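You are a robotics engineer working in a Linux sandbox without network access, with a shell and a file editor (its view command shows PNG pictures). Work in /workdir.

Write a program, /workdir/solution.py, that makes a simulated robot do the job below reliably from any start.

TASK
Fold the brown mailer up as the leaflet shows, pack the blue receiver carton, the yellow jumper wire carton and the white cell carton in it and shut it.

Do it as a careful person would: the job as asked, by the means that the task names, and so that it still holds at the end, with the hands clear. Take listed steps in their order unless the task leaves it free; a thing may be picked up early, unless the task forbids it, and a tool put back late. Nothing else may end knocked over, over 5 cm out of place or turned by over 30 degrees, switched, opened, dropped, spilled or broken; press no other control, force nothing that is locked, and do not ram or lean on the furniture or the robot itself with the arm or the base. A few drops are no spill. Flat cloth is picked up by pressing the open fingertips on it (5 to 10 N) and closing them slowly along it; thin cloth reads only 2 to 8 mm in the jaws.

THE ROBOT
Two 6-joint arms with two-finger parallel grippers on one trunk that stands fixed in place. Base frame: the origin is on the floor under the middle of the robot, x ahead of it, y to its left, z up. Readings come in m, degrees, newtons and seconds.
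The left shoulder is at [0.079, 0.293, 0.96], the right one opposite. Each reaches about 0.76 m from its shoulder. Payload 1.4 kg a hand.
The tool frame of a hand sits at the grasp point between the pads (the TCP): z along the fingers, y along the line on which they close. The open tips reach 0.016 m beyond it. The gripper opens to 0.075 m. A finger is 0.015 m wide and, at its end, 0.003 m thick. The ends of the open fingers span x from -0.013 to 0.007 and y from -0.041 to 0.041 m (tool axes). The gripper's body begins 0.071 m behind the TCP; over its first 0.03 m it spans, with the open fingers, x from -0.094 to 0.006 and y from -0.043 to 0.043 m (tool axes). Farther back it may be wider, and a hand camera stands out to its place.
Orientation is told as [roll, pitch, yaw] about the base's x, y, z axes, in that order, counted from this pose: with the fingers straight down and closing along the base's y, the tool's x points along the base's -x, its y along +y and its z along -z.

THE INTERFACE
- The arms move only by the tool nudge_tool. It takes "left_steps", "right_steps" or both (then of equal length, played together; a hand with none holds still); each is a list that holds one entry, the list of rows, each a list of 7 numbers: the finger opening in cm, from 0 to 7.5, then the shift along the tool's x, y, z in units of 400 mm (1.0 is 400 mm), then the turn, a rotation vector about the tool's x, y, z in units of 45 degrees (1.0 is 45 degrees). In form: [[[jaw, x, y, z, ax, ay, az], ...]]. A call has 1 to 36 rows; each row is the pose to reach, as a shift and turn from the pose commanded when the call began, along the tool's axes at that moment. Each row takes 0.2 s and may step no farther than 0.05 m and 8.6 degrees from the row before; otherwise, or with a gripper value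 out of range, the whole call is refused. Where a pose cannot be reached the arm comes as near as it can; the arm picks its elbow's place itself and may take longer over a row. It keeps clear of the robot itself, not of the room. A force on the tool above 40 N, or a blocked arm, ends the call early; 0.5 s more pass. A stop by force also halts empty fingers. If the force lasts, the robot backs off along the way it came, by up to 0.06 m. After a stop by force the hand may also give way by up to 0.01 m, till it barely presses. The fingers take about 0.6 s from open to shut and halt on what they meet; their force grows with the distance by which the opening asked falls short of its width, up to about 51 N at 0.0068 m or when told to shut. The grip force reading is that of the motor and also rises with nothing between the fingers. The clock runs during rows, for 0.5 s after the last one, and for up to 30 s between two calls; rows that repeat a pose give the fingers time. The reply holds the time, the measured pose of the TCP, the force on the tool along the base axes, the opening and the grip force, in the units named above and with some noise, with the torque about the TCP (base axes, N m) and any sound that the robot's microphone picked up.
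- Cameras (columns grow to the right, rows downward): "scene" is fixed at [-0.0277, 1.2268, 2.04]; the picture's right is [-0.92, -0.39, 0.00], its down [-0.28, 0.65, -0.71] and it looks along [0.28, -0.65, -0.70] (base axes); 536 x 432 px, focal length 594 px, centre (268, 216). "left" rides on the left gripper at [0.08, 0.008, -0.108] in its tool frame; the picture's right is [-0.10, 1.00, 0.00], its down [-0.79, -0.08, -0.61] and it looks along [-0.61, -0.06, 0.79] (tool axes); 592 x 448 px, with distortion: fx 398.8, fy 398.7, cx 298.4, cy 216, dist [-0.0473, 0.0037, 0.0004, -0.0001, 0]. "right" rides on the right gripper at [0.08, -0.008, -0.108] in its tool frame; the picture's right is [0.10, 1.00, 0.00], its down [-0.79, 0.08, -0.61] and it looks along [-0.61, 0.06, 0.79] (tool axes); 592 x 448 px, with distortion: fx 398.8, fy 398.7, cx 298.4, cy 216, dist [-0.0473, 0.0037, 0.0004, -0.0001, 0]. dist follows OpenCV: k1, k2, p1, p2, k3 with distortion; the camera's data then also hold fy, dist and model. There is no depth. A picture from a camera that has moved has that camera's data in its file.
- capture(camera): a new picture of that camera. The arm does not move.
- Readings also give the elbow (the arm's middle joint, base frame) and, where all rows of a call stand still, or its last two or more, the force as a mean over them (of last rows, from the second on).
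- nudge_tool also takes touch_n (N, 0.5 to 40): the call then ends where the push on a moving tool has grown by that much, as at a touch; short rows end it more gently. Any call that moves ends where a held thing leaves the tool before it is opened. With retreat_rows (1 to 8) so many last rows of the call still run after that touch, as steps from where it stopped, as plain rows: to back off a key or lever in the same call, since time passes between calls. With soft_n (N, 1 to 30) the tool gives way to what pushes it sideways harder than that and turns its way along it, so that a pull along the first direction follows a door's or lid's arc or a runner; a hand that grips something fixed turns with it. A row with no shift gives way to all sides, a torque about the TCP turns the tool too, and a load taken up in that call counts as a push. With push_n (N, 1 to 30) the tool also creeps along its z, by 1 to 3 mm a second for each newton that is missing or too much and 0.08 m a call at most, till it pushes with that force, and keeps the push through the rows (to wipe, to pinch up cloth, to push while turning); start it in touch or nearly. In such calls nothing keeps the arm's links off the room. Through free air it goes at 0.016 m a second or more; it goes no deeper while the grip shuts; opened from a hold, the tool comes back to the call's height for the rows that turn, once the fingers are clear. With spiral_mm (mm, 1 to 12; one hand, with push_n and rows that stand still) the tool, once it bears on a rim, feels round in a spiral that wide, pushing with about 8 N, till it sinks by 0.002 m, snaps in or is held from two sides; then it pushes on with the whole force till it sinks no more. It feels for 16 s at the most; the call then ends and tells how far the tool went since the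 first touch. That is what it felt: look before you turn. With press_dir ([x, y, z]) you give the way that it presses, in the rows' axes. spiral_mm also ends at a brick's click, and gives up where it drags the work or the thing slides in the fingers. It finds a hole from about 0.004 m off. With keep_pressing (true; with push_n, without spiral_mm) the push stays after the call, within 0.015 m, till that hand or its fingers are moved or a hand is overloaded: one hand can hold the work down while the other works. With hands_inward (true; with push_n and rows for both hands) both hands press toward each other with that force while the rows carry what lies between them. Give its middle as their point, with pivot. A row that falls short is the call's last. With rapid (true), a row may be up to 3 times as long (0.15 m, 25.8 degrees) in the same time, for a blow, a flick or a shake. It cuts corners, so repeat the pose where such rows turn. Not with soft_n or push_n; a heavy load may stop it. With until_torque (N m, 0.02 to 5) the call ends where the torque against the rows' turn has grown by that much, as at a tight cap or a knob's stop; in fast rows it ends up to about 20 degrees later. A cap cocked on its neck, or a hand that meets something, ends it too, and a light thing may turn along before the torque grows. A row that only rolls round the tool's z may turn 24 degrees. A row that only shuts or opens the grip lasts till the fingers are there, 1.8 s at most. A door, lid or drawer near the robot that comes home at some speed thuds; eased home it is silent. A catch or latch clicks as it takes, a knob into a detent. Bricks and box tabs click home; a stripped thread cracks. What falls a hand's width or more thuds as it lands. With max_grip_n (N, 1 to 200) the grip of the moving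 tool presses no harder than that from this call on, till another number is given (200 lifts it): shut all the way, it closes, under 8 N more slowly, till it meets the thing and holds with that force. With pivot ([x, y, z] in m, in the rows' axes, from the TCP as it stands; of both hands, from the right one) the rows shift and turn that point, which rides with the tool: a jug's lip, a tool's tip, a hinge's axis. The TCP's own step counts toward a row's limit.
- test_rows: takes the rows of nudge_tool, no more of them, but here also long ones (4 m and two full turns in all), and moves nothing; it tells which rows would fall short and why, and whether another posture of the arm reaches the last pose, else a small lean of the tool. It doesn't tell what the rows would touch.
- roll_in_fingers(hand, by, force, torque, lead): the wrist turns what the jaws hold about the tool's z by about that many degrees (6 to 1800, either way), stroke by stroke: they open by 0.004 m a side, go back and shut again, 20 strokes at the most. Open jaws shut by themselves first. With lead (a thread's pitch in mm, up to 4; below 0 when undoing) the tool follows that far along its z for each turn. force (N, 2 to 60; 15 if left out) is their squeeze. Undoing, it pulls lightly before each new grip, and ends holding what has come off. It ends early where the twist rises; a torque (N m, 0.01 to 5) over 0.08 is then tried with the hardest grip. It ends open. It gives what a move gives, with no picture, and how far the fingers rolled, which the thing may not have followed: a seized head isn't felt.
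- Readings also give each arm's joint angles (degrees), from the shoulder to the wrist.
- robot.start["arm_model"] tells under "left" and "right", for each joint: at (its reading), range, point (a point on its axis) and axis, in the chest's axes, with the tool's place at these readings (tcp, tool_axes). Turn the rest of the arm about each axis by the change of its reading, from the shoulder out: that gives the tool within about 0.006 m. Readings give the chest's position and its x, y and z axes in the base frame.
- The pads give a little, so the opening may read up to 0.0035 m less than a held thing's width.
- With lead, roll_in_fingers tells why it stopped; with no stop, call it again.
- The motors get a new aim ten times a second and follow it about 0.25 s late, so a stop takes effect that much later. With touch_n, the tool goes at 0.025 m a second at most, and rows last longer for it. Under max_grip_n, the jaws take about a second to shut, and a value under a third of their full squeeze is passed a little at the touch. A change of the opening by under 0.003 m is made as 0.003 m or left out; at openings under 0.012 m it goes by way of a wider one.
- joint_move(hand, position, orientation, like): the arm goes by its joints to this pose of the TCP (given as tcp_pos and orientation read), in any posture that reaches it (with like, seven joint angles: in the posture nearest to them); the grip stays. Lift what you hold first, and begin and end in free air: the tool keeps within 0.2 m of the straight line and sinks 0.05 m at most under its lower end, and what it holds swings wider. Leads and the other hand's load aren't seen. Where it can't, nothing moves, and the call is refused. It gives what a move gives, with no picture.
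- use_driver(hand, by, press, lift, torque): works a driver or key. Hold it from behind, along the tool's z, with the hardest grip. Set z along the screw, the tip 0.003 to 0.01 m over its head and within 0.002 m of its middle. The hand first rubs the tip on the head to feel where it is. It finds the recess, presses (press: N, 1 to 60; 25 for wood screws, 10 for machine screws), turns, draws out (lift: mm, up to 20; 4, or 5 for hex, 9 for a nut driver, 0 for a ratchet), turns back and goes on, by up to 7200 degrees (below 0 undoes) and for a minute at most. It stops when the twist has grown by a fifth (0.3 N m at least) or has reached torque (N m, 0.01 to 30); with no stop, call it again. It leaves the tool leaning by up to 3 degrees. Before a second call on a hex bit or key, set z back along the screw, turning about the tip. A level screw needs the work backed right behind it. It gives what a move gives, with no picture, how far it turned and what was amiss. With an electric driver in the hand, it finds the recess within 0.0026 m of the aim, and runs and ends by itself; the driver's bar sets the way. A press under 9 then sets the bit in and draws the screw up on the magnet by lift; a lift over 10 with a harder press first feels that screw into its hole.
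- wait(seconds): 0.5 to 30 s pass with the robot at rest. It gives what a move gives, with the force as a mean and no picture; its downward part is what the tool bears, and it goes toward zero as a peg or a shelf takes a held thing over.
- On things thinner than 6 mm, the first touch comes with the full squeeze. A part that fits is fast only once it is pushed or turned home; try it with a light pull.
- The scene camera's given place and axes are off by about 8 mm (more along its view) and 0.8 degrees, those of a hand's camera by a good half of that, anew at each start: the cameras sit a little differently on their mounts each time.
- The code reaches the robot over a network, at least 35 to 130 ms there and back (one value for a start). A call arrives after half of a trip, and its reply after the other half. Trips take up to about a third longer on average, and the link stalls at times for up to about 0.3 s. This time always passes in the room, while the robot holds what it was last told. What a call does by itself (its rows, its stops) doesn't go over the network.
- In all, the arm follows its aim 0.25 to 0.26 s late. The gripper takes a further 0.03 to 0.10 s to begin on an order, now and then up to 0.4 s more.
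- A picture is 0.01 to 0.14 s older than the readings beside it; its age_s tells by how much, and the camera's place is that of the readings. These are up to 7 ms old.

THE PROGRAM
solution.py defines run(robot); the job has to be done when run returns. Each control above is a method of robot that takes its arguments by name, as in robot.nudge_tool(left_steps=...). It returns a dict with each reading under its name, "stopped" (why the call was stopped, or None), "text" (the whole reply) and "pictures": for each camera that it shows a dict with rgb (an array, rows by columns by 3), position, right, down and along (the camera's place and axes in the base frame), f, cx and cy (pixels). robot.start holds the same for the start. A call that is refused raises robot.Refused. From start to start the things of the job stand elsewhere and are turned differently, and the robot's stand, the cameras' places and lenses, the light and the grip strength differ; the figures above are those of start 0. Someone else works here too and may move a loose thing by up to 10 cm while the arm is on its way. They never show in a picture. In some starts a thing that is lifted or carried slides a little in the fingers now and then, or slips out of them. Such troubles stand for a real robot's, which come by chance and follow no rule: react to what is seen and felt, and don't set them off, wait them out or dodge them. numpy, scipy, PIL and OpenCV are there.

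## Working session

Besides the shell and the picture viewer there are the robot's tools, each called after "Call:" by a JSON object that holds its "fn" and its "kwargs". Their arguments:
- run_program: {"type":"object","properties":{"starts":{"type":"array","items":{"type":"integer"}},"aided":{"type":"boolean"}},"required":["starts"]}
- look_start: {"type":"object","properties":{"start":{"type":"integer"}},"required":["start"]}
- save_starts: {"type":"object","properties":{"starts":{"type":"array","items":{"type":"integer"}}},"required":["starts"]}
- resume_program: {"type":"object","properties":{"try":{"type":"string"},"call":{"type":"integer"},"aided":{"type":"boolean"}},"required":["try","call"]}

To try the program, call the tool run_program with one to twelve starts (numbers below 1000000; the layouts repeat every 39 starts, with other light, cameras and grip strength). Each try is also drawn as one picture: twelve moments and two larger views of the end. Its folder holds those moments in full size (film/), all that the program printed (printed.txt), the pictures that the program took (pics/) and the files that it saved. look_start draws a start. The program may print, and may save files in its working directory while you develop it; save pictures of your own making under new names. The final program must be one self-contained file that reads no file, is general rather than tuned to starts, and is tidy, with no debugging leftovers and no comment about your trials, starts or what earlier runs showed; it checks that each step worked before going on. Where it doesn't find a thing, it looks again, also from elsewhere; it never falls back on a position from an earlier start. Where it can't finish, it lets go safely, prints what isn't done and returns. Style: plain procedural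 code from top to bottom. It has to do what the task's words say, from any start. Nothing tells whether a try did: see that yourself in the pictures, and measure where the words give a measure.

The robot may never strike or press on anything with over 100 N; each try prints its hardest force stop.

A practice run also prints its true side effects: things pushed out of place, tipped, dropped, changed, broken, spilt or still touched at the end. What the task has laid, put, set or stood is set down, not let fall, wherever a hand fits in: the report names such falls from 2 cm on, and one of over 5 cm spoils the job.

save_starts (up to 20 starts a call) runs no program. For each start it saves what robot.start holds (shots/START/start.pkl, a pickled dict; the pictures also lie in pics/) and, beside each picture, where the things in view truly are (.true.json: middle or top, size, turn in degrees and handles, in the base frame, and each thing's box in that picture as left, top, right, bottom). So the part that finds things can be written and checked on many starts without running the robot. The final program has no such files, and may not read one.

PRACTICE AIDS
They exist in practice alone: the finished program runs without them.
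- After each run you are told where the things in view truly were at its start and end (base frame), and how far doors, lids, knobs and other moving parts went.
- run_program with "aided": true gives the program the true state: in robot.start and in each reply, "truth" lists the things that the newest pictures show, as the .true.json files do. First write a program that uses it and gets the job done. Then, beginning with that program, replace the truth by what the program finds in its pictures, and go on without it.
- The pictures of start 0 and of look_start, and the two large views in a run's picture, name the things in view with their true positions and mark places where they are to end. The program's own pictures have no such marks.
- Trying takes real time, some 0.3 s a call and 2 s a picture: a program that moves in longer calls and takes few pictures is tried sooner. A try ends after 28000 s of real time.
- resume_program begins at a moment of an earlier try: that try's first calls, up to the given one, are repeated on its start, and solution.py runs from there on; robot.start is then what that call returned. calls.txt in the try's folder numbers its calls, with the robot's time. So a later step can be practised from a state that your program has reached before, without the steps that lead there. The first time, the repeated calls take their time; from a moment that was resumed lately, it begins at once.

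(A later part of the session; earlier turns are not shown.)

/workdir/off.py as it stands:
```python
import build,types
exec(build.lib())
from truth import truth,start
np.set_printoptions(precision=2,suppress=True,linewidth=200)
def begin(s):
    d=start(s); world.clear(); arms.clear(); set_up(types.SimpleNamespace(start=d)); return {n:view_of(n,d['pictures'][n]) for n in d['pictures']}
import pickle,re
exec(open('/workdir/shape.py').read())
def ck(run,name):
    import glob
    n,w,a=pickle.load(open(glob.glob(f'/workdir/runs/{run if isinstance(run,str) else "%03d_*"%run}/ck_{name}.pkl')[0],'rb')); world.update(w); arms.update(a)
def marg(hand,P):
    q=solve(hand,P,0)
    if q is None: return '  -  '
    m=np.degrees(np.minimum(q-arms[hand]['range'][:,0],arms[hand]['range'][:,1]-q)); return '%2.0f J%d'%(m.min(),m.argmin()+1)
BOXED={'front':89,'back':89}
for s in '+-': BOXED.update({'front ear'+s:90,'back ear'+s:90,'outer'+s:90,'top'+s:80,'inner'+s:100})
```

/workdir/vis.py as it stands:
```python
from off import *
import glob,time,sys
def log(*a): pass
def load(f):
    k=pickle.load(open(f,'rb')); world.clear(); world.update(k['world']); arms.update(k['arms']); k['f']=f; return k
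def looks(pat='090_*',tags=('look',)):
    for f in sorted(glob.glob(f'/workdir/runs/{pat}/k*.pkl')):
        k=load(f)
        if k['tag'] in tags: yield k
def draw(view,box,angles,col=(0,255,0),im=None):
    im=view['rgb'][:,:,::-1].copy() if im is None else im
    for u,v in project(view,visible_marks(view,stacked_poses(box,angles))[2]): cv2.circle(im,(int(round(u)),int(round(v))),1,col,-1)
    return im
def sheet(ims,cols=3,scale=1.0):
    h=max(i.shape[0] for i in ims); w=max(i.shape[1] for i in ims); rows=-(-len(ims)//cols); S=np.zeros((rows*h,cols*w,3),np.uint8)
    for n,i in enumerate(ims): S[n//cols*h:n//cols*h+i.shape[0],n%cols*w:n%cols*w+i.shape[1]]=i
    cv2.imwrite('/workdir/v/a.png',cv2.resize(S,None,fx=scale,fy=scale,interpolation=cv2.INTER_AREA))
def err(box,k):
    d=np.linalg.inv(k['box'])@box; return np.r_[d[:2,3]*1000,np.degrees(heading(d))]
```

View /workdir/v/a.png

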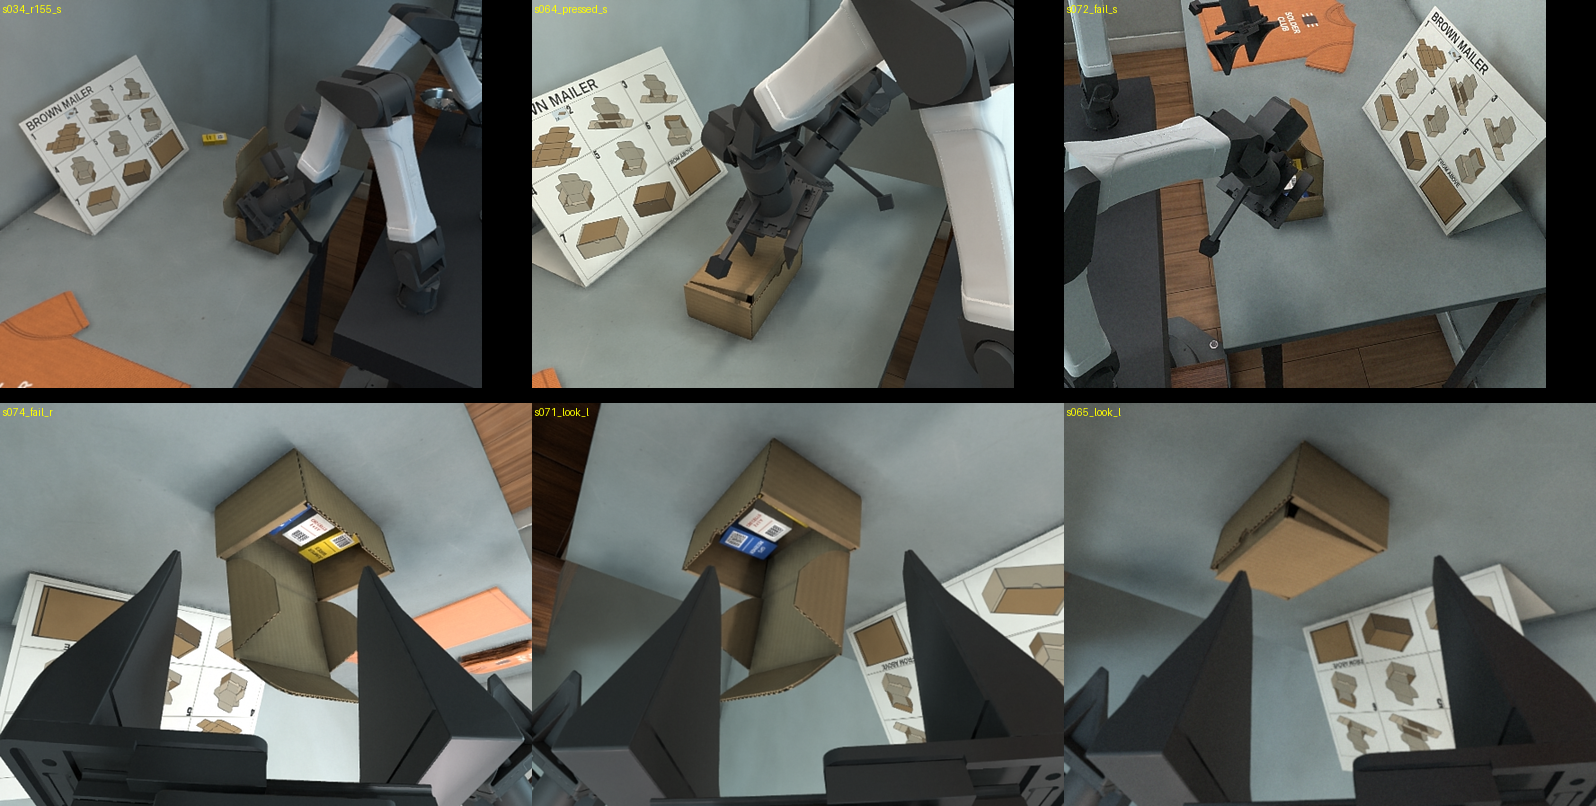

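```bash
cd /workdir && wc -l src/*.py dev.py shape.py build.py e.py vis.py off.py && cat src/a_core.py src/b_0model.py
```

```text
  354 src/a_core.py
   43 src/b_0model.py
  197 src/b_vision.py
  127 src/b_wtrack.py
   91 src/c_calib.py
  319 src/d_fold.py
  241 src/e_sides.py
  250 src/f_pack.py
  131 src/g_lid.py
   64 src/h_main.py
  140 dev.py
   77 shape.py
    5 build.py
    1 e.py
   19 vis.py
   17 off.py
 2076 total
import re
from contextlib import suppress

import numpy as np
import cv2
from scipy.ndimage import map_coordinates
from scipy.optimize import least_squares
from scipy.spatial import ConvexHull
from scipy.spatial.transform import Rotation

HANDS = ("left", "right")
SIDE = {"left": -1, "right": 1}
TABLE = 0.740
BOARD = 0.003
TIP = np.array([0.0, 0.0, 0.016])
DOWN = np.diag([-1.0, 1.0, -1.0])
JOINTS = [0, 1, 3, 4, 5, 6]
STIFFNESS = np.array([80.0, 80.0, 80.0, 10.0, 10.0, 10.0])
FRICTION = np.radians([0.44, 1.47, 1.08, 1.28, 1.07, 1.02])
SAG = np.radians([0.0, -0.18, -0.18, 0.0, 0.0, 0.0])
X, Y, Z = np.eye(3)
GRIPPER_BODY = np.array([(x, y, z) for x in (-0.094, 0.008) for y in (-0.045, 0.045) for z in (-0.075, -0.107)])
GRIPPER_CAMERA = np.array([(x, y, z) for x in (0.072, 0.104) for y in (-0.022, 0.022) for z in (-0.12, -0.152)])

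world = {}
arms = {}


class Unfinished(Exception):
    """A step that could not be done."""


class Hindered(Exception):
    """A move that ended before its goal."""


# ---------------------------------------------------------------- geometry

def turn(vector):
    """The rotation matrix of a rotation vector."""
    return cv2.Rodrigues(np.asarray(vector, float))[0]


def spin(axis, degrees):
    return turn(np.asarray(axis, float) * np.radians(degrees))


def turn_of(matrix):
    return Rotation.from_matrix(matrix).as_rotvec()


def unit(vector):
    vector = np.asarray(vector, float)
    return vector / np.linalg.norm(vector, axis=-1, keepdims=True)


def frame(axes=np.eye(3), origin=(0, 0, 0)):
    result = np.eye(4)
    result[:3, :3] = axes
    result[:3, 3] = origin
    return result


def place(pose, points):
    return np.asarray(points, float) @ pose[:3, :3].T + pose[:3, 3]


def flat_frame(x, y, angle, z=TABLE):
    return frame(turn(Z * angle), (x, y, z))


def heading(pose):
    return np.arctan2(pose[1, 0], pose[0, 0])


def wrap(angle):
    return (angle + np.pi) % (2 * np.pi) - np.pi


def blend(a, b, share):
    step = turn_of(b[:3, :3] @ a[:3, :3].T)
    return frame(turn(step * share) @ a[:3, :3], a[:3, 3] + share * (b[:3, 3] - a[:3, 3]))


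def gap(a, b):
    """Distance in m and angle in degrees between two poses."""
    return (np.linalg.norm(a[:3, 3] - b[:3, 3]),
            np.degrees(np.linalg.norm(turn_of(a[:3, :3] @ b[:3, :3].T))))


def shifted(pose, step):
    return frame(pose[:3, :3], pose[:3, 3] + step)


# -------------------------------------------------------------- kinematics

def forward(hand, q, jacobian=False):
    """The pose of the fingertips at the joint angles q."""
    arm = arms[hand]
    axes, origin = np.eye(3), np.zeros(3)
    points, lines = np.empty((6, 3)), np.empty((6, 3))
    for i in range(6):
        point, line = arm["point"][i], arm["axis"][i]
        points[i], lines[i] = axes @ point + origin, axes @ line
        axes = axes @ turn(line * (q[i] - arm["at"][i]))
        origin = points[i] - axes @ point
    pose = frame(axes, origin) @ arm["home"]
    if jacobian:
        return pose, np.vstack([np.cross(lines, pose[:3, 3] - points).T, lines.T])
    return pose


def inverse(hand, pose, q):
    """Joint angles near q for a pose of the fingertips, and by how much they miss it."""
    low, high = arms[hand]["range"].T
    weight = np.array([1, 1, 1, 0.1, 0.1, 0.1])
    q = np.array(q, float)
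    for _ in range(40):
        now, jacobian = forward(hand, q, True)
        error = weight * np.r_[pose[:3, 3] - now[:3, 3], turn_of(pose[:3, :3] @ now[:3, :3].T)]
        if np.linalg.norm(error) < 1e-5:
            break
        jacobian = jacobian * weight[:, None]
        push = jacobian.T @ error
        jacobian[:, ((q <= low) & (push < 0)) | ((q >= high) & (push > 0))] = 0
        step = jacobian.T @ np.linalg.solve(jacobian @ jacobian.T + 1e-5 * np.eye(6), error)
        if np.abs(step).max() < 1e-6:
            break
        q = np.clip(q + step * min(1, 0.3 / np.abs(step).max()), low, high)
    return q, np.linalg.norm(error)


def read_pose(hand):
    reply = world["reply"]
    axes = Rotation.from_euler("xyz", reply[hand + "_orientation"], degrees=True).as_matrix() @ DOWN
    return frame(axes, reply[hand + "_tcp_pos"] + axes @ TIP)


def read_joints(hand):
    q = np.radians(np.array(world["reply"][hand + "_joint angles"])[JOINTS])
    return inverse(hand, read_pose(hand), q)[0]


def true_pose(hand):
    """Where the fingertips are, by the readings and the calibration."""
    return forward(hand, read_joints(hand) + arms[hand]["offset"])


def set_up(robot):
    world.update(robot=robot, reply=robot.start, clicks=0, carrying=None, holder=None, rolled=[])
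    chest = np.array([0.0, 0.0, round(robot.start["chest position"][2], 3)])
    for hand in HANDS:
        model = robot.start["arm_model"][hand]
        axes = Rotation.from_matrix(np.array(model["tool_axes"]).T).as_matrix()
        arms[hand] = arm = {
            "at": np.radians(np.array(model["at"])[JOINTS]),
            "range": np.radians(np.array(model["range"])[JOINTS]),
            "point": np.array(model["point"])[JOINTS] + chest,
            "axis": unit(np.array(model["axis"])[JOINTS]),
            "home": frame(axes, model["tcp"] + chest + axes @ TIP),
            "offset": np.zeros(6),
            "lead": np.zeros(6),
            "force": np.zeros(6),
            "jaw": 0.075,
            "mount": camera_mount(hand),
        }
        arm["q"] = read_joints(hand)
        arm["goal"] = arm["sent"] = forward(hand, arm["q"])


def camera_mount(hand):
    """The nominal pose of a hand's camera in the frame of the fingertips."""
    side = SIDE[hand]
    right, along = unit([0.1 * side, 1.0, 0.0]), unit([-0.6094, 0.0609 * side, 0.7905])
    axes = Rotation.from_matrix(np.array([right, np.cross(along, right), along]).T).as_matrix()
    return frame(axes, np.array([0.08, -0.008 * side, -0.108]) - TIP)


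# ------------------------------------------------------------------ motion

def play(aims, **options):
    """One call of rows (commanded pose, opening) for each moving hand; tells what cut it short, if anything."""
    to_tcp, steps = frame(origin=-TIP), {}
    for hand, rows in aims.items():
        back = np.linalg.inv(arms[hand]["sent"] @ to_tcp)
        steps[hand + "_steps"] = [[]]
        for pose, jaw in rows[:36]:
            step = back @ pose @ to_tcp
            row = np.r_[100 * jaw, step[:3, 3] / 0.4, turn_of(step[:3, :3]) / np.radians(45)]
            steps[hand + "_steps"][0].append(row.tolist())
            arms[hand]["sent"], arms[hand]["jaw"] = pose, jaw
    reply = world["reply"] = world["robot"].nudge_tool(**steps, **options)
    world["clicks"] += reply["text"].count("click")
    return reply["stopped"] or ("a pose was out of reach" if "out of reach" in reply["text"] else "")


def send(aims, **options):
    """Plays any number of rows. A stop also unloads the resting hand, which then gets its command again."""
    while any(aims.values()):
        aims, played = within_steps(aims), 36
        trouble = play(aims, **options)
        if world["reply"]["stopped"]:
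            for hand in set(HANDS) - set(aims):
                row, arms[hand]["sent"] = (arms[hand]["sent"], arms[hand]["jaw"]), adopt_pose(hand)
                if play(within_steps({hand: [row]})):
                    synchronise(hand)
        if "left the tool" in trouble and not world["carrying"]:
            for hand in aims:
                arms[hand]["sent"] = adopt_pose(hand)
            played = max(1, int((re.findall(r"row (\d+)", trouble) or [1])[0]) - 1)
        elif trouble:
            for hand in aims:
                synchronise(hand)
            raise Hindered(trouble)
        aims = {hand: rows[played:] for hand, rows in aims.items()}


def adopt_pose(hand):
    """Makes the pose that the arm is commanded to known, by a joint move to where it stands."""
    pose = forward(hand, read_joints(hand))
    angles = Rotation.from_matrix(pose[:3, :3] @ DOWN).as_euler("xyz", degrees=True)
    try:
        world["reply"] = world["robot"].joint_move(hand=hand, position=place(pose, -TIP).tolist(), orientation=angles.tolist(),
                                                   like=world["reply"][hand + "_joint angles"])
    except world["robot"].Refused:
        pass
    return pose


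def synchronise(hand):
    """Gives up the arm's goal for the pose in which it stands."""
    arm = arms[hand]
    arm.update(q=read_joints(hand) + arm["offset"], lead=np.zeros(6), force=np.zeros(6))
    arm.update(sent=adopt_pose(hand), goal=forward(hand, arm["q"]))


def command(hand):
    """The pose to ask for, so that the soft joints come to rest at their goal and bear the wanted force."""
    arm = arms[hand]
    low, high = arm["range"].T
    strain = forward(hand, arm["q"], True)[1].T @ arm["force"] / STIFFNESS
    q = arm["q"] - arm["offset"] + arm["lead"] + SAG + strain
    return forward(hand, np.clip(q, low + 0.002, high - 0.002))


def plan(hand, stops, speed, jaw):
    """Rows through poses or (pose, force or wrench) pairs, with a lead on each joint that makes up for its friction."""
    arm = arms[hand]
    rows = []
    for stop in stops:
        pose, force = stop if isinstance(stop, tuple) else (stop, np.zeros(3))
        force = np.r_[force, np.zeros(6 - len(force))]
        begin, before = arm["goal"], arm["force"]
        distance, angle = gap(begin, pose)
        count = int(np.ceil(max(1, distance / (0.2 * speed) - 0.01, angle / 5.5, np.linalg.norm(force - before) / 3)))
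        for share in np.arange(1, count + 1) / count:
            q = inverse(hand, blend(begin, pose, share), arm["q"])[0]
            limit = np.maximum(FRICTION, np.abs(arm["lead"]))
            arm["lead"] = np.clip(arm["lead"] + 8 * (q - arm["q"]), -limit, limit)
            if np.abs(q - arm["q"]).max() > 1e-3:
                arm["lead"] = np.clip(arm["lead"], -FRICTION, FRICTION)
            arm["q"], arm["force"] = q, before + share * (force - before)
            rows.append((command(hand), jaw))
        arm["goal"] = pose
    return rows


def within_steps(aims):
    """Splits rows, for all hands alike, wherever one would step too far."""
    result = {hand: [] for hand in aims}
    last = {hand: arms[hand]["sent"] for hand in aims}
    for row in zip(*aims.values()):
        now = dict(zip(aims, row))
        parts = max(int(np.ceil((np.array(gap(last[hand], now[hand][0])) / (0.045, 8.0)).max())) for hand in aims)
        parts = max(parts, 1)
        for hand, (pose, jaw) in now.items():
            result[hand] += [(blend(last[hand], pose, (k + 1) / parts), jaw) for k in range(parts)]
            last[hand] = pose
    return result


def move(paths, speed=0.15, jaw=None, rest=0, **options):
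    """Takes the fingertips of one hand or both through lists of poses."""
    aims = {}
    for hand, poses in paths.items():
        opening = jaw.get(hand) if isinstance(jaw, dict) else jaw
        rows = plan(hand, poses, speed, arms[hand]["jaw"] if opening is None else opening)
        aims[hand] = rows
    count = max(len(rows) for rows in aims.values()) + rest
    send({hand: rows + rows[-1:] * (count - len(rows)) for hand, rows in aims.items()}, **options)


def go(hand, *poses, speed=0.2, jaw=None, rest=0):
    move({hand: list(poses)}, speed, jaw, rest)


def settle(*hands, within=0.0012):
    """Corrects what friction has left of a move through free air."""
    for _ in range(4):
        aims = {}
        for hand in hands:
            arm = arms[hand]
            if gap(true_pose(hand), forward(hand, arm["q"]))[0] < within:
                continue
            error = arm["q"] - arm["offset"] - read_joints(hand)
            held = (arm["lead"] + error) * np.sign(error)
            fresh = np.sign(error) * np.maximum(held, 0.85 * FRICTION)
            arm["lead"] = np.where(np.abs(error) > np.radians(0.1), fresh, arm["lead"] * 0.8)
            aims[hand] = [(command(hand), arm["jaw"])] * 3
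        if not aims:
            return
        send(aims)


def tool(position, yaw=0.0, pitch=0.0, roll=0.0):
    """A pose of the fingertips: straight down, then rolled, pitched and turned."""
    return frame(spin(Z, yaw) @ spin(Y, pitch) @ spin(X, roll) @ DOWN, position)


def bearing(hand, point):
    base = arms[hand]["point"][0]
    return np.degrees(np.arctan2(point[1] - base[1], point[0] - base[0]))


def solve(hand, pose, margin=3.0):
    """Joint angles for a pose that keep clear of the joints' limits, or None."""
    low, high = arms[hand]["range"].T
    for twist in (0.0, 1.5, -1.5):
        q, miss = inverse(hand, pose, np.array([np.radians(bearing(hand, pose[:3, 3])), 0.6, 1.6, 0.9, 1.57, twist]))
        if miss < 1e-4 and np.minimum(q - low, high - q).min() > np.radians(margin):
            return q
    return None


def fits(hand, pose, margin=8.0):
    """Whether the arm reaches a pose with room to spare and the gripper stays clear of the robot's own shelf."""
    corners = place(pose, np.vstack([GRIPPER_BODY, GRIPPER_CAMERA]))
    return bool(np.all((corners[:, 0] > 0.18) | (corners[:, 2] > 0.9) & (corners[:, 0] > 0.13))) and solve(hand, pose, margin) is not None


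def joint_path(hand, begin, pose):
    """Poses from the joint angles begin to a pose, each joint turning evenly, no lower than the straight line."""
    end = solve(hand, pose, 0.5)
    if end is None:
        raise Hindered("a pose was out of reach")
    shares = np.linspace(0, 1, 2 + int(np.abs(end - begin).max() / 0.1))[1:]
    poses = [forward(hand, begin + (end - begin) * share) for share in shares]
    for stop, share in zip(poses, shares):
        stop[2, 3] = max(stop[2, 3], forward(hand, begin)[2, 3] * (1 - share) + pose[2, 3] * share)
    return poses


def travel(hand, pose, jaw=None, speed=0.25, rest=0):
    go(hand, *joint_path(hand, arms[hand]["q"], pose), speed=speed, jaw=jaw, rest=rest)
# -------------------------------------------------------------- the mailer
# Its frame: the middle of the base's underside, x to the right wall, y to the lid. Each panel is told as it
# lies in the flat blank: the panel it hangs on, the way that leads away from that, the crease's distance
# from the middle, and its corners in mm. Panels that come in pairs end in "+" and "-".

def both_halves(half):
    return half + [(-x, y) for x, y in half[::-1]]


def make_panels():
    middle = {
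        "base": (None, Y, 0, both_halves([(90.9, -54), (90.9, 54)])),
        "front": ("base", -Y, 54, both_halves([(0, -106.6), (7, -109.6), (10, -116.6), (87.3, -116.6), (87.3, -54)])),
        "back": ("base", Y, 54, both_halves([(87.3, 54), (87.3, 117.2)])),
        "lid": ("back", Y, 117.2, both_halves([(79.3, 117.2), (79.3, 222)])),
        "tuck": ("lid", Y, 222, both_halves([(76, 222), (76, 265), (71, 277), (60, 281.5)]))}
    paired = {
        "front ear": ("front", 87.3, [(87.3, -114.8), (111, -113.5), (135.6, -100), (135.6, -61), (132, -58), (87.3, -58)]),
        "back ear": ("back", 87.3, [(87.3, 58), (132, 58), (135.6, 61), (135.6, 100), (111, 113.5), (87.3, 114.8)]),
        "wing": ("lid", 79.3, [(79.3, 118), (90, 120), (101, 125.5), (111, 133), (122, 146), (133, 164), (133, 196),
                               (79.3, 216)]),
        "outer": ("base", 90.9, [(90.9, -55.5), (153.9, -55.5), (153.9, 55.5), (90.9, 55.5)]),
        "top": ("outer", 153.9, [(153.9, -52.3), (160.6, -52.3), (160.6, 52.3), (153.9, 52.3)]),
        "inner": ("top", 160.6, [(160.6, -52), (220.3, -48.3), (220.3, 48.3), (160.6, 52)])}
    panels = {name: (parent, way, crease / 1000, np.array(corners) / 1000)
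              for name, (parent, way, crease, corners) in middle.items()}
    for sign, side in (("+", 1), ("-", -1)):
        for name, (parent, crease, corners) in paired.items():
            panels[name + sign] = (parent + sign if parent in paired else parent, side * X, crease / 1000,
                                   np.array(corners[::side]) * (side, 1) / 1000)
    return panels


PANELS = make_panels()


def panel_poses(box, angles):
    """For each panel, the pose that takes it from the flat blank to where it is at these crease angles."""
    poses = {None: box}
    for name, (parent, way, crease, _) in PANELS.items():
        axes, pivot = spin(np.cross(way, Z), angles.get(name, 0.0)), way * crease + Z * BOARD / 2
        poses[name] = poses[parent] @ frame(axes, pivot - axes @ pivot)
    return poses
```

```bash
cd /workdir && cat src/b_vision.py src/b_wtrack.py src/c_calib.py
```

```text
# ----------------------------------------------------------------- cameras

def take(name):
    """A picture with its lens and, for a hand's camera, the joint angles that go with it."""
    data = world["robot"].capture(camera=name)["pictures"][name]
    return view_of(name, data)


def view_of(name, data):
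    axes = Rotation.from_matrix(np.array([data["right"], data["down"], data["along"]]).T).as_matrix()
    view = {"name": name, "rgb": np.asarray(data["rgb"]), "pose": frame(axes, data["position"]),
            "focal": np.array([data["f"], data.get("fy", data["f"])]),
            "centre": np.array([data["cx"], data["cy"]]) - 0.5,
            "lens": np.array(data.get("dist", np.zeros(5)), float)}
    if name in HANDS:
        arm = arms[name]
        view["q"] = inverse(name, view["pose"] @ np.linalg.inv(camera_mount(name)), read_joints(name))[0]
        view["jaw"] = world["reply"][name + "_grip_width"]
        view["pose"] = forward(name, view["q"] + arm["offset"]) @ arm["mount"]
    elif "scene" in world:
        view["pose"] = world["scene"]
    view["free"] = free_pixels(view)
    return view


def project(view, points, pose=None):
    pose = view["pose"] if pose is None else pose
    local = (np.asarray(points) - pose[:3, 3]) @ pose[:3, :3]
    depth = np.maximum(local[..., 2], 1e-3)
    x, y = local[..., 0] / depth, local[..., 1] / depth
    square = np.minimum(x * x + y * y, 2.0)
    k1, k2, p1, p2, k3 = view["lens"]
    gain = 1 + square * (k1 + square * (k2 + square * k3))
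    bent = np.stack([x * gain + 2 * p1 * x * y + p2 * (square + 2 * x * x),
                     y * gain + 2 * p2 * x * y + p1 * (square + 2 * y * y)], -1)
    return bent * view["focal"] + view["centre"]


def sample(image, pixels, outside=np.nan, order=1):
    return map_coordinates(image, [pixels[..., 1], pixels[..., 0]], order=order, cval=outside)


FINGER = np.array([(0.0065, 0.0, 0.0), (0.0065, 0.0025, 0.0), (-0.006, 0.0, 0.0), (-0.006, 0.0025, 0.0),
                   (0.0065, 0.0, -0.075), (0.0065, 0.027, -0.072), (-0.075, 0.0, -0.062), (-0.075, 0.027, -0.062)])


def finger_corners(jaw):
    return [(FINGER + (0, jaw / 2, 0)) * (1, side, 1) for side in (-1, 1)]


def free_pixels(view):
    """Zero where the camera's own gripper may be in the picture."""
    free = np.ones(view["rgb"].shape[:2], np.uint8)
    if view["name"] in HANDS:
        arm = arms[view["name"]]
        body = [(x, y, -0.072) for x in (0.004, -0.09) for y in (-0.06, 0.06)] + [(0.004, y, -0.1) for y in (-0.06, 0.06)]
        for corners in finger_corners(view["jaw"]) + [np.array(body)]:
            pixels = project(view, corners, arm["mount"]).clip(-2000, 2000)
            cv2.fillConvexPoly(free, cv2.convexHull(pixels.round().astype(np.int32)), 0)
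        width = 7 if arm.get("calibrated") else 41
        free = cv2.erode(free, cv2.getStructuringElement(cv2.MORPH_ELLIPSE, (width, width)))
    return free


def top_view(view, image, xs, ys, z, pose=np.eye(4)):
    """An image as seen on a level grid; NaN where the camera doesn't see the grid."""
    gx, gy = np.meshgrid(xs, ys)
    pixels = project(view, place(pose, np.stack([gx, gy, np.full_like(gx, z)], -1)))
    return np.where(sample(view["free"], pixels, 0, 0) > 0, sample(image, pixels), np.nan)


def warmth(view, blur=0.8):
    """Log of red over blue: about 0.45 on card and 0 on the table."""
    rgb = cv2.GaussianBlur(view["rgb"].astype(np.float32), (0, 0), blur) + 4
    return np.log(rgb[..., 0] / rgb[..., 2])


def card_votes(view):
    """+1 where the picture has the card's colour, -1 on plain grey, 0 where it can't tell."""
    rgb = cv2.GaussianBlur(view["rgb"].astype(np.float32), (0, 0), 1.0) + 4
    warm, red = np.log(rgb[..., 0] / rgb[..., 2]), np.log(rgb[..., 0] / rgb[..., 1])
    lit = rgb[..., 1] > 0.45 * np.percentile(rgb[..., 1], 80)
    card = (warm > 0.2) & (warm < 0.7) & (red > 0) & (red < 0.27)
    return np.where(lit, np.where(card, 1.0, -1.0), 0.0).astype(np.float32)


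# --------------------------------------------------------------- the blank
# Its frame: the middle of the base's underside, x to the right wall, y to the lid.

HALF_OUTLINE = np.array([
    (10, -116.6), (87.3, -116.6), (87.3, -114.8), (111, -113.5), (135.6, -100), (135.6, -61), (132, -58),
    (90, -58), (90, -55.5), (153.9, -55.5), (153.9, -52.3), (220.3, -48.3), (220.3, 48.3), (153.9, 52.3),
    (153.9, 55.5), (90, 55.5), (90, 58), (132, 58), (135.6, 61), (135.6, 100), (111, 113.5), (87.3, 114.8),
    (80, 118), (90, 120), (101, 125.5), (111, 133), (122, 146), (133, 164), (133, 196), (81, 215.5),
    (81, 222), (76, 222), (76, 265), (71, 277), (60, 281.5), (0, 281.5)]) / 1000
OUTLINE = np.vstack([HALF_OUTLINE, HALF_OUTLINE[::-1] * (-1, 1)])
SLOT = np.array([(82, 17), (82, 39), (86.5, 39), (86.5, 17)]) / 1000


def outline_marks():
    """Points along the blank's cut edges and slots, with their outward directions."""
    edges = list(zip(HALF_OUTLINE, HALF_OUTLINE[1:]))
    for slot in (SLOT, SLOT[::-1] * (1, -1)):
        edges += list(zip(slot, np.roll(slot, -1, 0)))
    points, outward = [], []
    for a, b in edges:
        length = np.linalg.norm(b - a)
        if length < 0.008 or 0.055 < abs(a[1]) < 0.059 and a[1] == b[1]:
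            continue
        for along in np.arange(0.003, length - 0.0029, 0.005):
            for side in (1, -1):
                points.append(np.r_[(a + (b - a) * along / length) * (side, 1), BOARD])
                outward.append(np.array([(b[1] - a[1]) * side, a[0] - b[0], 0]) / length)
    return np.array(points), np.array(outward)


def search_blank(views, near=None):
    """The flat blank's rough pose and how well it fits, by matching its shape to the card's colour."""
    cell, half = 0.005, 64
    xs, ys, angles = np.arange(-0.15, 1.0, cell), np.arange(-0.5, 0.8, cell), np.radians(np.arange(0, 360, 3))
    if near is not None:
        xs, ys = (near[axis, 3] + cell * np.arange(-half - 12, half + 13) for axis in (0, 1))
        angles = heading(near) + np.radians(np.arange(-12, 13, 2))
    votes = sum(np.nan_to_num(top_view(v, card_votes(v), xs, ys, TABLE + BOARD)) for v in views)
    votes, best = np.clip(votes, -1, 1).astype(np.float32), (-1, None)
    for angle in angles:
        shape = np.zeros((2 * half + 1,) * 2, np.uint8)
        corners = OUTLINE @ turn(Z * angle)[:2, :2].T / cell + half
        cv2.fillPoly(shape, [(corners * 16).round().astype(np.int32)], 1, shift=4)
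        rim = cv2.dilate(shape, np.ones((9, 9), np.uint8)) - shape
        pattern = (0.5 * shape / shape.sum() - 0.5 * rim / rim.sum()).astype(np.float32)
        _, score, _, (i, j) = cv2.minMaxLoc(cv2.matchTemplate(votes, pattern, cv2.TM_CCORR))
        if score > best[0]:
            best = (score, flat_frame(xs[i + half], ys[j + half], angle))
    return best[1], best[0]


def find_edges(view, image, points, outward, reach, least, pose=None):
    """Seeks a fall of the image across each mark; gives the marks found, their pixels and directions."""
    pixels = project(view, points, pose)
    along = project(view, points + np.cross(Z, outward) * 1e-3, pose) - pixels
    across = unit(along[:, ::-1] * (1, -1) + 1e-9)
    across *= np.sign(((project(view, points + outward * 1e-3, pose) - pixels) * across).sum(1))[:, None]
    steps = np.arange(-reach - 1, reach + 1.01, 0.25)
    line = pixels[:, None] + steps[:, None] * across[:, None]
    profile = sample(image, line)
    fall = np.nan_to_num(profile[:, :-8] - profile[:, 8:]) * sample(view["free"], line[:, 4:-4], 0, 0)
    index = fall.argmax(1)
    found = (fall.max(1) > least) & (index > 0) & (index < fall.shape[1] - 1)
    found &= sample(view["free"], pixels, 0, 0) > 0
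    return found, (pixels + steps[4:-4][index][:, None] * across)[found], across[found]


def nudged(pose, change):
    return frame(turn(change[:3]) @ pose[:3, :3], pose[:3, 3] + change[3:])


def fit_camera(view, blank, reaches=(20, 12, 8, 5, 3, 2)):
    """Fits the camera's pose to the blank's edges, and keeps in the view how the camera sees the blank."""
    rgb = cv2.GaussianBlur(view["rgb"].astype(np.float32), (0, 0), 0.8)
    image = rgb[..., 0] - rgb[..., 2]
    marks, outward = outline_marks()
    points, outward = place(blank, marks), outward @ blank[:3, :3].T
    pose = view["pose"]
    for reach in reaches:
        found, pixels, across = find_edges(view, image, points, outward, reach, 12, pose)
        if found.sum() < 30:
            return False

        def misses(change):
            now = nudged(pose, change)
            prior = np.r_[turn_of(now[:3, :3] @ view["pose"][:3, :3].T) / 0.03, (now - view["pose"])[:3, 3] / 0.008]
            return np.r_[((project(view, points[found], now) - pixels) * across).sum(1), prior * reach / 4]

        fit = least_squares(misses, np.zeros(6), loss="cauchy", f_scale=max(0.5, reach / 4))
        pose = nudged(pose, fit.x)
    good = np.abs(fit.fun[:-6]) < 1.2
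    view["sees"] = np.linalg.inv(pose) @ blank
    seen = sample(view["free"], project(view, points, pose), 0, 0).sum()
    log('fit', view['name'], good.sum(), seen)
    return good.sum() > max(40, 0.55 * seen)


def fingertip_pixels(views):
    """Where the two open fingers end in a hand's pictures."""
    grey = np.percentile([view["rgb"].astype(np.float32).mean(2) for view in views], 70, axis=0)
    mount = camera_mount(views[0]["name"])
    tips = []
    for corners in finger_corners(views[0]["jaw"]):
        u, v = project(views[0], corners[0], mount).round().astype(int)
        patch = cv2.resize(grey[v - 35:v + 55, u - 45:u + 45], None, fx=4, fy=4, interpolation=cv2.INTER_CUBIC)
        dark = patch < (np.percentile(patch[240:], 10) + np.median(patch[:80])) / 2
        _, labels, stats, _ = cv2.connectedComponentsWithStats(dark.astype(np.uint8))
        rows, columns = np.nonzero(labels == 1 + stats[1:, cv2.CC_STAT_AREA].argmax())
        end = np.argsort(rows, kind="stable")[:600]
        tips.append((np.array([columns[end].mean(), rows[end].mean()]) + 0.5) / 4 - 0.5 + (u - 45, v - 35))
    return np.array(tips)
# ------------------------------------------------------ tracking the mailer

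RANGES = {"front": (0, 110), "back": (0, 110), "lid": (-20, 94), "tuck": (-10, 125), "front ear": (-20, 135),
          "back ear": (-30, 135), "wing": (-15, 135), "outer": (0, 90), "top": (0, 99), "inner": (0, 110)}


def make_marks():
    """Points along all cut edges and creases: their panel, place, outward direction and whether on a crease."""
    marks = []
    for index, (name, (parent, way, crease, corners)) in enumerate(PANELS.items()):
        corners = np.c_[corners, np.full(len(corners), BOARD / 2)]
        hinges = [(other[1], other[2]) for other in PANELS.values() if other[0] == name]
        for a, b in zip(corners, np.roll(corners, -1, 0)):
            length = np.linalg.norm(b - a)
            if length < 0.005 or any(max(abs(a @ way - at), abs(b @ way - at)) < 1e-4 for way, at in hinges):
                continue
            outward = np.cross(b - a, Z) / length
            outward *= np.sign(outward @ (a - corners.mean(0)))
            folds = bool(parent) and max(abs(a @ way - crease), abs(b @ way - crease)) < 1e-4
            count = max(1, round(length / 0.005))
            marks += [(index, a + (b - a) * (k + 0.5) / count, outward, folds) for k in range(count)]
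    return [np.array(column) for column in zip(*marks)]


MARK_PANEL, MARK_POINT, MARK_OUTWARD, MARK_FOLDS = make_marks()
PARENT = np.array([list(PANELS).index(panel[0] or "base") for panel in PANELS.values()])
HULLS = [ConvexHull(panel[3]).equations for panel in PANELS.values()]


def stacked_poses(box, angles):
    return np.array([pose for name, pose in panel_poses(box, angles).items() if name])


def hidden(eye, points, poses, slack):
    """Which points lie more than slack behind a panel, seen from the eye."""
    result = np.zeros(len(points), bool)
    depth = np.linalg.norm(points - eye, axis=1)
    for pose, hull in zip(poses, HULLS):
        begin, rays = (eye - pose[:3, 3]) @ pose[:3, :3], (points - eye) @ pose[:3, :3]
        share = (BOARD / 2 - begin[2]) / np.where(np.abs(rays[:, 2]) < 1e-9, 1e-9, rays[:, 2])
        hits = begin[:2] + share[:, None] * rays[:, :2]
        result |= (share > 0) & ((1 - share) * depth > slack) & ((hits @ hull[:, :2].T + hull[:, 2]).max(1) < 0.0005)
    return result


def visible_marks(view, poses):
    """The marks that a camera sees, each moved to the face of the board that shows its edge: panel, place, direction."""
    eye, own = view["pose"][:3, 3], poses[MARK_PANEL]
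    points = np.einsum("nij,nj->ni", own[:, :3, :3], MARK_POINT) + own[:, :3, 3]
    outward, normal, parent = np.einsum("nij,nj->ni", own[:, :3, :3], MARK_OUTWARD), own[:, :3, 2], poses[PARENT[MARK_PANEL], :3, 2]
    facing, beyond, facing_parent = (((eye - points) * way).sum(1) for way in (normal, outward, parent))
    corner = (normal + parent) / np.maximum(1 + (normal * parent).sum(1), 0.8)[:, None]
    inner = (facing > 0) & (facing_parent > 0)
    shift = np.where(MARK_FOLDS[:, None], corner * np.where(inner, 1, -0.8)[:, None], -normal * np.sign(facing * beyond)[:, None])
    points = points + shift * BOARD / 2
    seen = ~MARK_FOLDS | ((normal * parent).sum(1) < 0.8)
    seen &= ~hidden(eye, points, poses, 0.005) & (sample(view["free"], project(view, points), 0, 0) > 0)
    local = np.einsum("nji,nj->ni", own[:, :3, :3], points - own[:, :3, 3])
    return MARK_PANEL[seen], local[seen], points[seen], np.cross(normal, outward)[seen]


def colour_planes(view):
    """Brightness and warmth of a picture, scaled so that a step of 1 is a plain edge."""
    if "planes" not in view:
        rgb = np.log(cv2.GaussianBlur(view["rgb"].astype(np.float32), (0, 0), 0.9) + 12)
        view["planes"] = rgb.mean(2) / 0.14, (rgb[..., 0] - rgb[..., 2]) / 0.1
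    return view["planes"]


def edge_profiles(view, points, along, reach):
    """How plain an edge the picture has at each offset across a model's edges; also the pixels at those offsets."""
    pixels = project(view, points)
    along = unit(project(view, points + along * 1e-3) - pixels + 1e-9)
    across = along[:, ::-1] * (1, -1)
    line = pixels[:, None] + np.arange(-reach - 1.5, reach + 1.51, 0.5)[:, None] * across[:, None]
    steps = 0
    for plane in colour_planes(view):
        profile = np.mean([sample(plane, line + aside * along[:, None]) for aside in (-3, 0, 3)], axis=0)
        steps = steps + np.nan_to_num(profile[:, 6:] - profile[:, :-6]) ** 2
    return np.sqrt(steps) * sample(view["free"], line[:, 3:-3], 0, 0), line[:, 3:-3], across


def edge_support(views, box, angles):
    """For each mark in sight, from 0 to 1, how plain an edge lies there."""
    poses, support = stacked_poses(box, angles), []
    for view in views:
        strength = edge_profiles(view, *visible_marks(view, poses)[2:], 2)[0]
        support.append(np.minimum((strength * np.exp(-np.linspace(-0.7, 0.7, strength.shape[1]) ** 2)).max(1), 1))
    return np.concatenate(support)


def fit_mailer(views, box, angles, loose, reaches):
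    """Fits the mailer's pose and the loose panels' angles to the edges in the pictures."""
    def state(values):
        return nudged(box, values[:6]), {**angles, **{name: angles.get(name, 0.0) + np.degrees(change)
                                                     for name, change in zip(loose, values[6:])}}

    values = np.zeros(6 + len(loose))
    spread = np.r_[0.006, 0.006, 0.1, 0.02, 0.02, 0.0015, [0.2] * len(loose)]
    for reach in reaches:
        poses, found = stacked_poses(*state(values)), []
        for view in views:
            panels, local, points, along = visible_marks(view, poses)
            strength, line, across = edge_profiles(view, points, along, reach)
            peaks = np.zeros_like(strength)
            peaks[:, 1:-1] = strength[:, 1:-1] * (strength[:, 1:-1] >= np.maximum(strength[:, 2:], strength[:, :-2]))
            peaks = np.minimum(peaks, 3) * np.exp(-np.linspace(-1, 1, strength.shape[1]) ** 2)
            good = peaks.max(1) > 0.4
            found.append((view, panels[good], local[good], line[good, peaks[good].argmax(1)], across[good]))

        def misses(values):
            poses = stacked_poses(*state(values))
            result = [((project(view, np.einsum("nij,nj->ni", poses[panels, :3, :3], local) + poses[panels, :3, 3]) - pixels)
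                       * across).sum(1) for view, panels, local, pixels, across in found]
            return np.concatenate(result + [np.tile(values / spread, 8)])

        values = least_squares(misses, values, loss="cauchy", f_scale=max(1.0, reach / 4), x_scale=spread, max_nfev=6).x
    return state(values)


def scan_angle(views, box, angles, name):
    """The angle of one panel at which the pictures support the mailer's edges best."""
    low, high = RANGES[name.rstrip("+-")]
    trials = np.arange(low, high + 1, 2.0 if name in ("back", "lid") else 3.0)
    scores = [(edge_support(views, box, {**angles, name: trial}) - 0.45).sum() - 0.02 * abs(trial - angles.get(name, 0.0))
              for trial in trials]
    return trials[np.argmax(scores)]
# ------------------------------------------------------------- calibration

def park_pose(hand):
    side = SIDE[hand]
    return tool((0.25, -0.36 * side, 0.93), yaw=15 * side)


def looking_pose(hand, target, distance, yaw, pitch, roll=0.0):
    """A pose from which the hand's camera has the target in the clear part of its picture."""
    camera = tool((0, 0, 0), yaw, pitch, roll) @ arms[hand]["mount"]
    sight = camera[:3, :3] @ unit([0, -0.2, 1])
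    return tool(target - distance * sight - camera[:3, 3], yaw, pitch, roll)


def hand_corners(jaw=0.075):
    return np.vstack([GRIPPER_BODY, GRIPPER_CAMERA, *finger_corners(jaw)])


def survey(blank, count):
    """Pictures of the flat blank by each hand in turn, from postures that differ as much as they can."""
    views = []
    for hand in HANDS:
        middle = place(blank, BLANK_MIDDLE)
        target = middle + 0.04 * unit((arms[hand]["point"][0] - middle) * (1, 1, 0))
        poses = [looking_pose(hand, target, distance, bearing(hand, target) + yaw, pitch, roll) for distance in (0.27, 0.34)
                 for yaw in (-60, -30, 0, 30, 60) for pitch in (-25, -5, 15) for roll in (-25, 0, 25)]
        corners = [place(pose, hand_corners()) for pose in poses]
        poses = [pose for pose, points in zip(poses, corners) if points[:, 2].min() > TABLE + 0.06 and points[:, 0].max() < 0.62
                 and (SIDE[hand] * points[:, 1]).max() < 0.22 and fits(hand, pose)]
        postures, used = np.array([solve(hand, pose) for pose in poses]), [view["q"] for view in world["views"] if view["name"] == hand]
        for _ in range(min(count, len(poses))):
            news = np.min([np.linalg.norm(postures - q, axis=1) for q in used or [arms[hand]["q"]]], axis=0)
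            used.append(postures[news.argmax()])
            travel(hand, poses[news.argmax()], 0.075, rest=2)
            view = take(hand)
            if fit_camera(view, search_blank([view], blank)[0]):
                views.append(view)
        travel(hand, park_pose(hand))
    return views


def calibrate(views, blank):
    """Adds pictures of the blank at one place; fits the joints' zero errors, the cameras' mounts and that place."""
    world["views"] += [dict(view, blank=len(world["blanks"])) for view in views]
    world["blanks"].append(np.r_[blank[:2, 3], heading(blank)])
    own = {hand: [view for view in world["views"] if view["name"] == hand] for hand in HANDS}
    tips = {hand: fingertip_pixels(own[hand]) for hand in HANDS}
    tip_marks = np.array([(0.0047, side * (0.0375 + 0.0012), 0) for side in (-1, 1)])
    middle = np.array([0, 0.03, BOARD])

    def misses(values):
        backs, result = [np.linalg.inv(flat_frame(*row)) for row in values[24:].reshape(-1, 3)], []
        for hand, part in zip(HANDS, values[:24].reshape(2, 12)):
            mount = nudged(camera_mount(hand), part[6:])
            result += [part[:6] / 0.025, part[6:9] / 0.006, part[9:] / 0.003,
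                       (project(own[hand][0], tip_marks, mount) - tips[hand]).ravel() / 0.5]
            for view in own[hand]:
                error = backs[view["blank"]] @ forward(hand, view["q"] + part[:6]) @ mount @ view["sees"]
                result += [(place(error, middle) - middle) / 0.0008, turn_of(error[:3, :3]) / 0.005]
        return np.concatenate(result)

    fit = least_squares(misses, np.r_[np.zeros(24), np.ravel(world["blanks"])], loss="soft_l1", f_scale=2.0, x_scale=0.01)
    for hand, part in zip(HANDS, fit.x[:24].reshape(2, 12)):
        arm = arms[hand]
        log(hand, np.degrees(part[:6]), np.degrees(part[6:9]), part[9:] * 1000)
        arm["q"] = arm["q"] - arm["offset"] + part[:6]
        arm.update(offset=part[:6], mount=nudged(camera_mount(hand), part[6:]), calibrated=True, goal=forward(hand, arm["q"]))
    world.update(box=flat_frame(*fit.x[-3:]), angles={})
    log("calibrated", len(views), np.sqrt(np.mean(fit.fun ** 2)), np.abs(fit.fun).max(), fit.x[-3:])
    scene = take("scene")
    if fit_camera(scene, search_blank([scene], world["box"])[0], (5, 3, 2)):
        world["scene"] = world["box"] @ np.linalg.inv(scene["sees"])


def find_mailer():
    """Finds the flat blank and calibrates both arms and all cameras on it."""
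    for hand in HANDS:
        synchronise(hand)
    move({hand: [park_pose(hand)] for hand in HANDS}, 0.2, 0.075, 2)
    world.update(views=[], blanks=[])
    blank, score = search_blank([take(name) for name in ("scene", *HANDS)])
    log("search", score)
    calibrate(survey(blank, 5), blank)
    found_box()


def calibrate_again():
    for hand in HANDS:
        travel(hand, park_pose(hand))
    calibrate(survey(world["box"], 4), world["box"])
    found_box()
```

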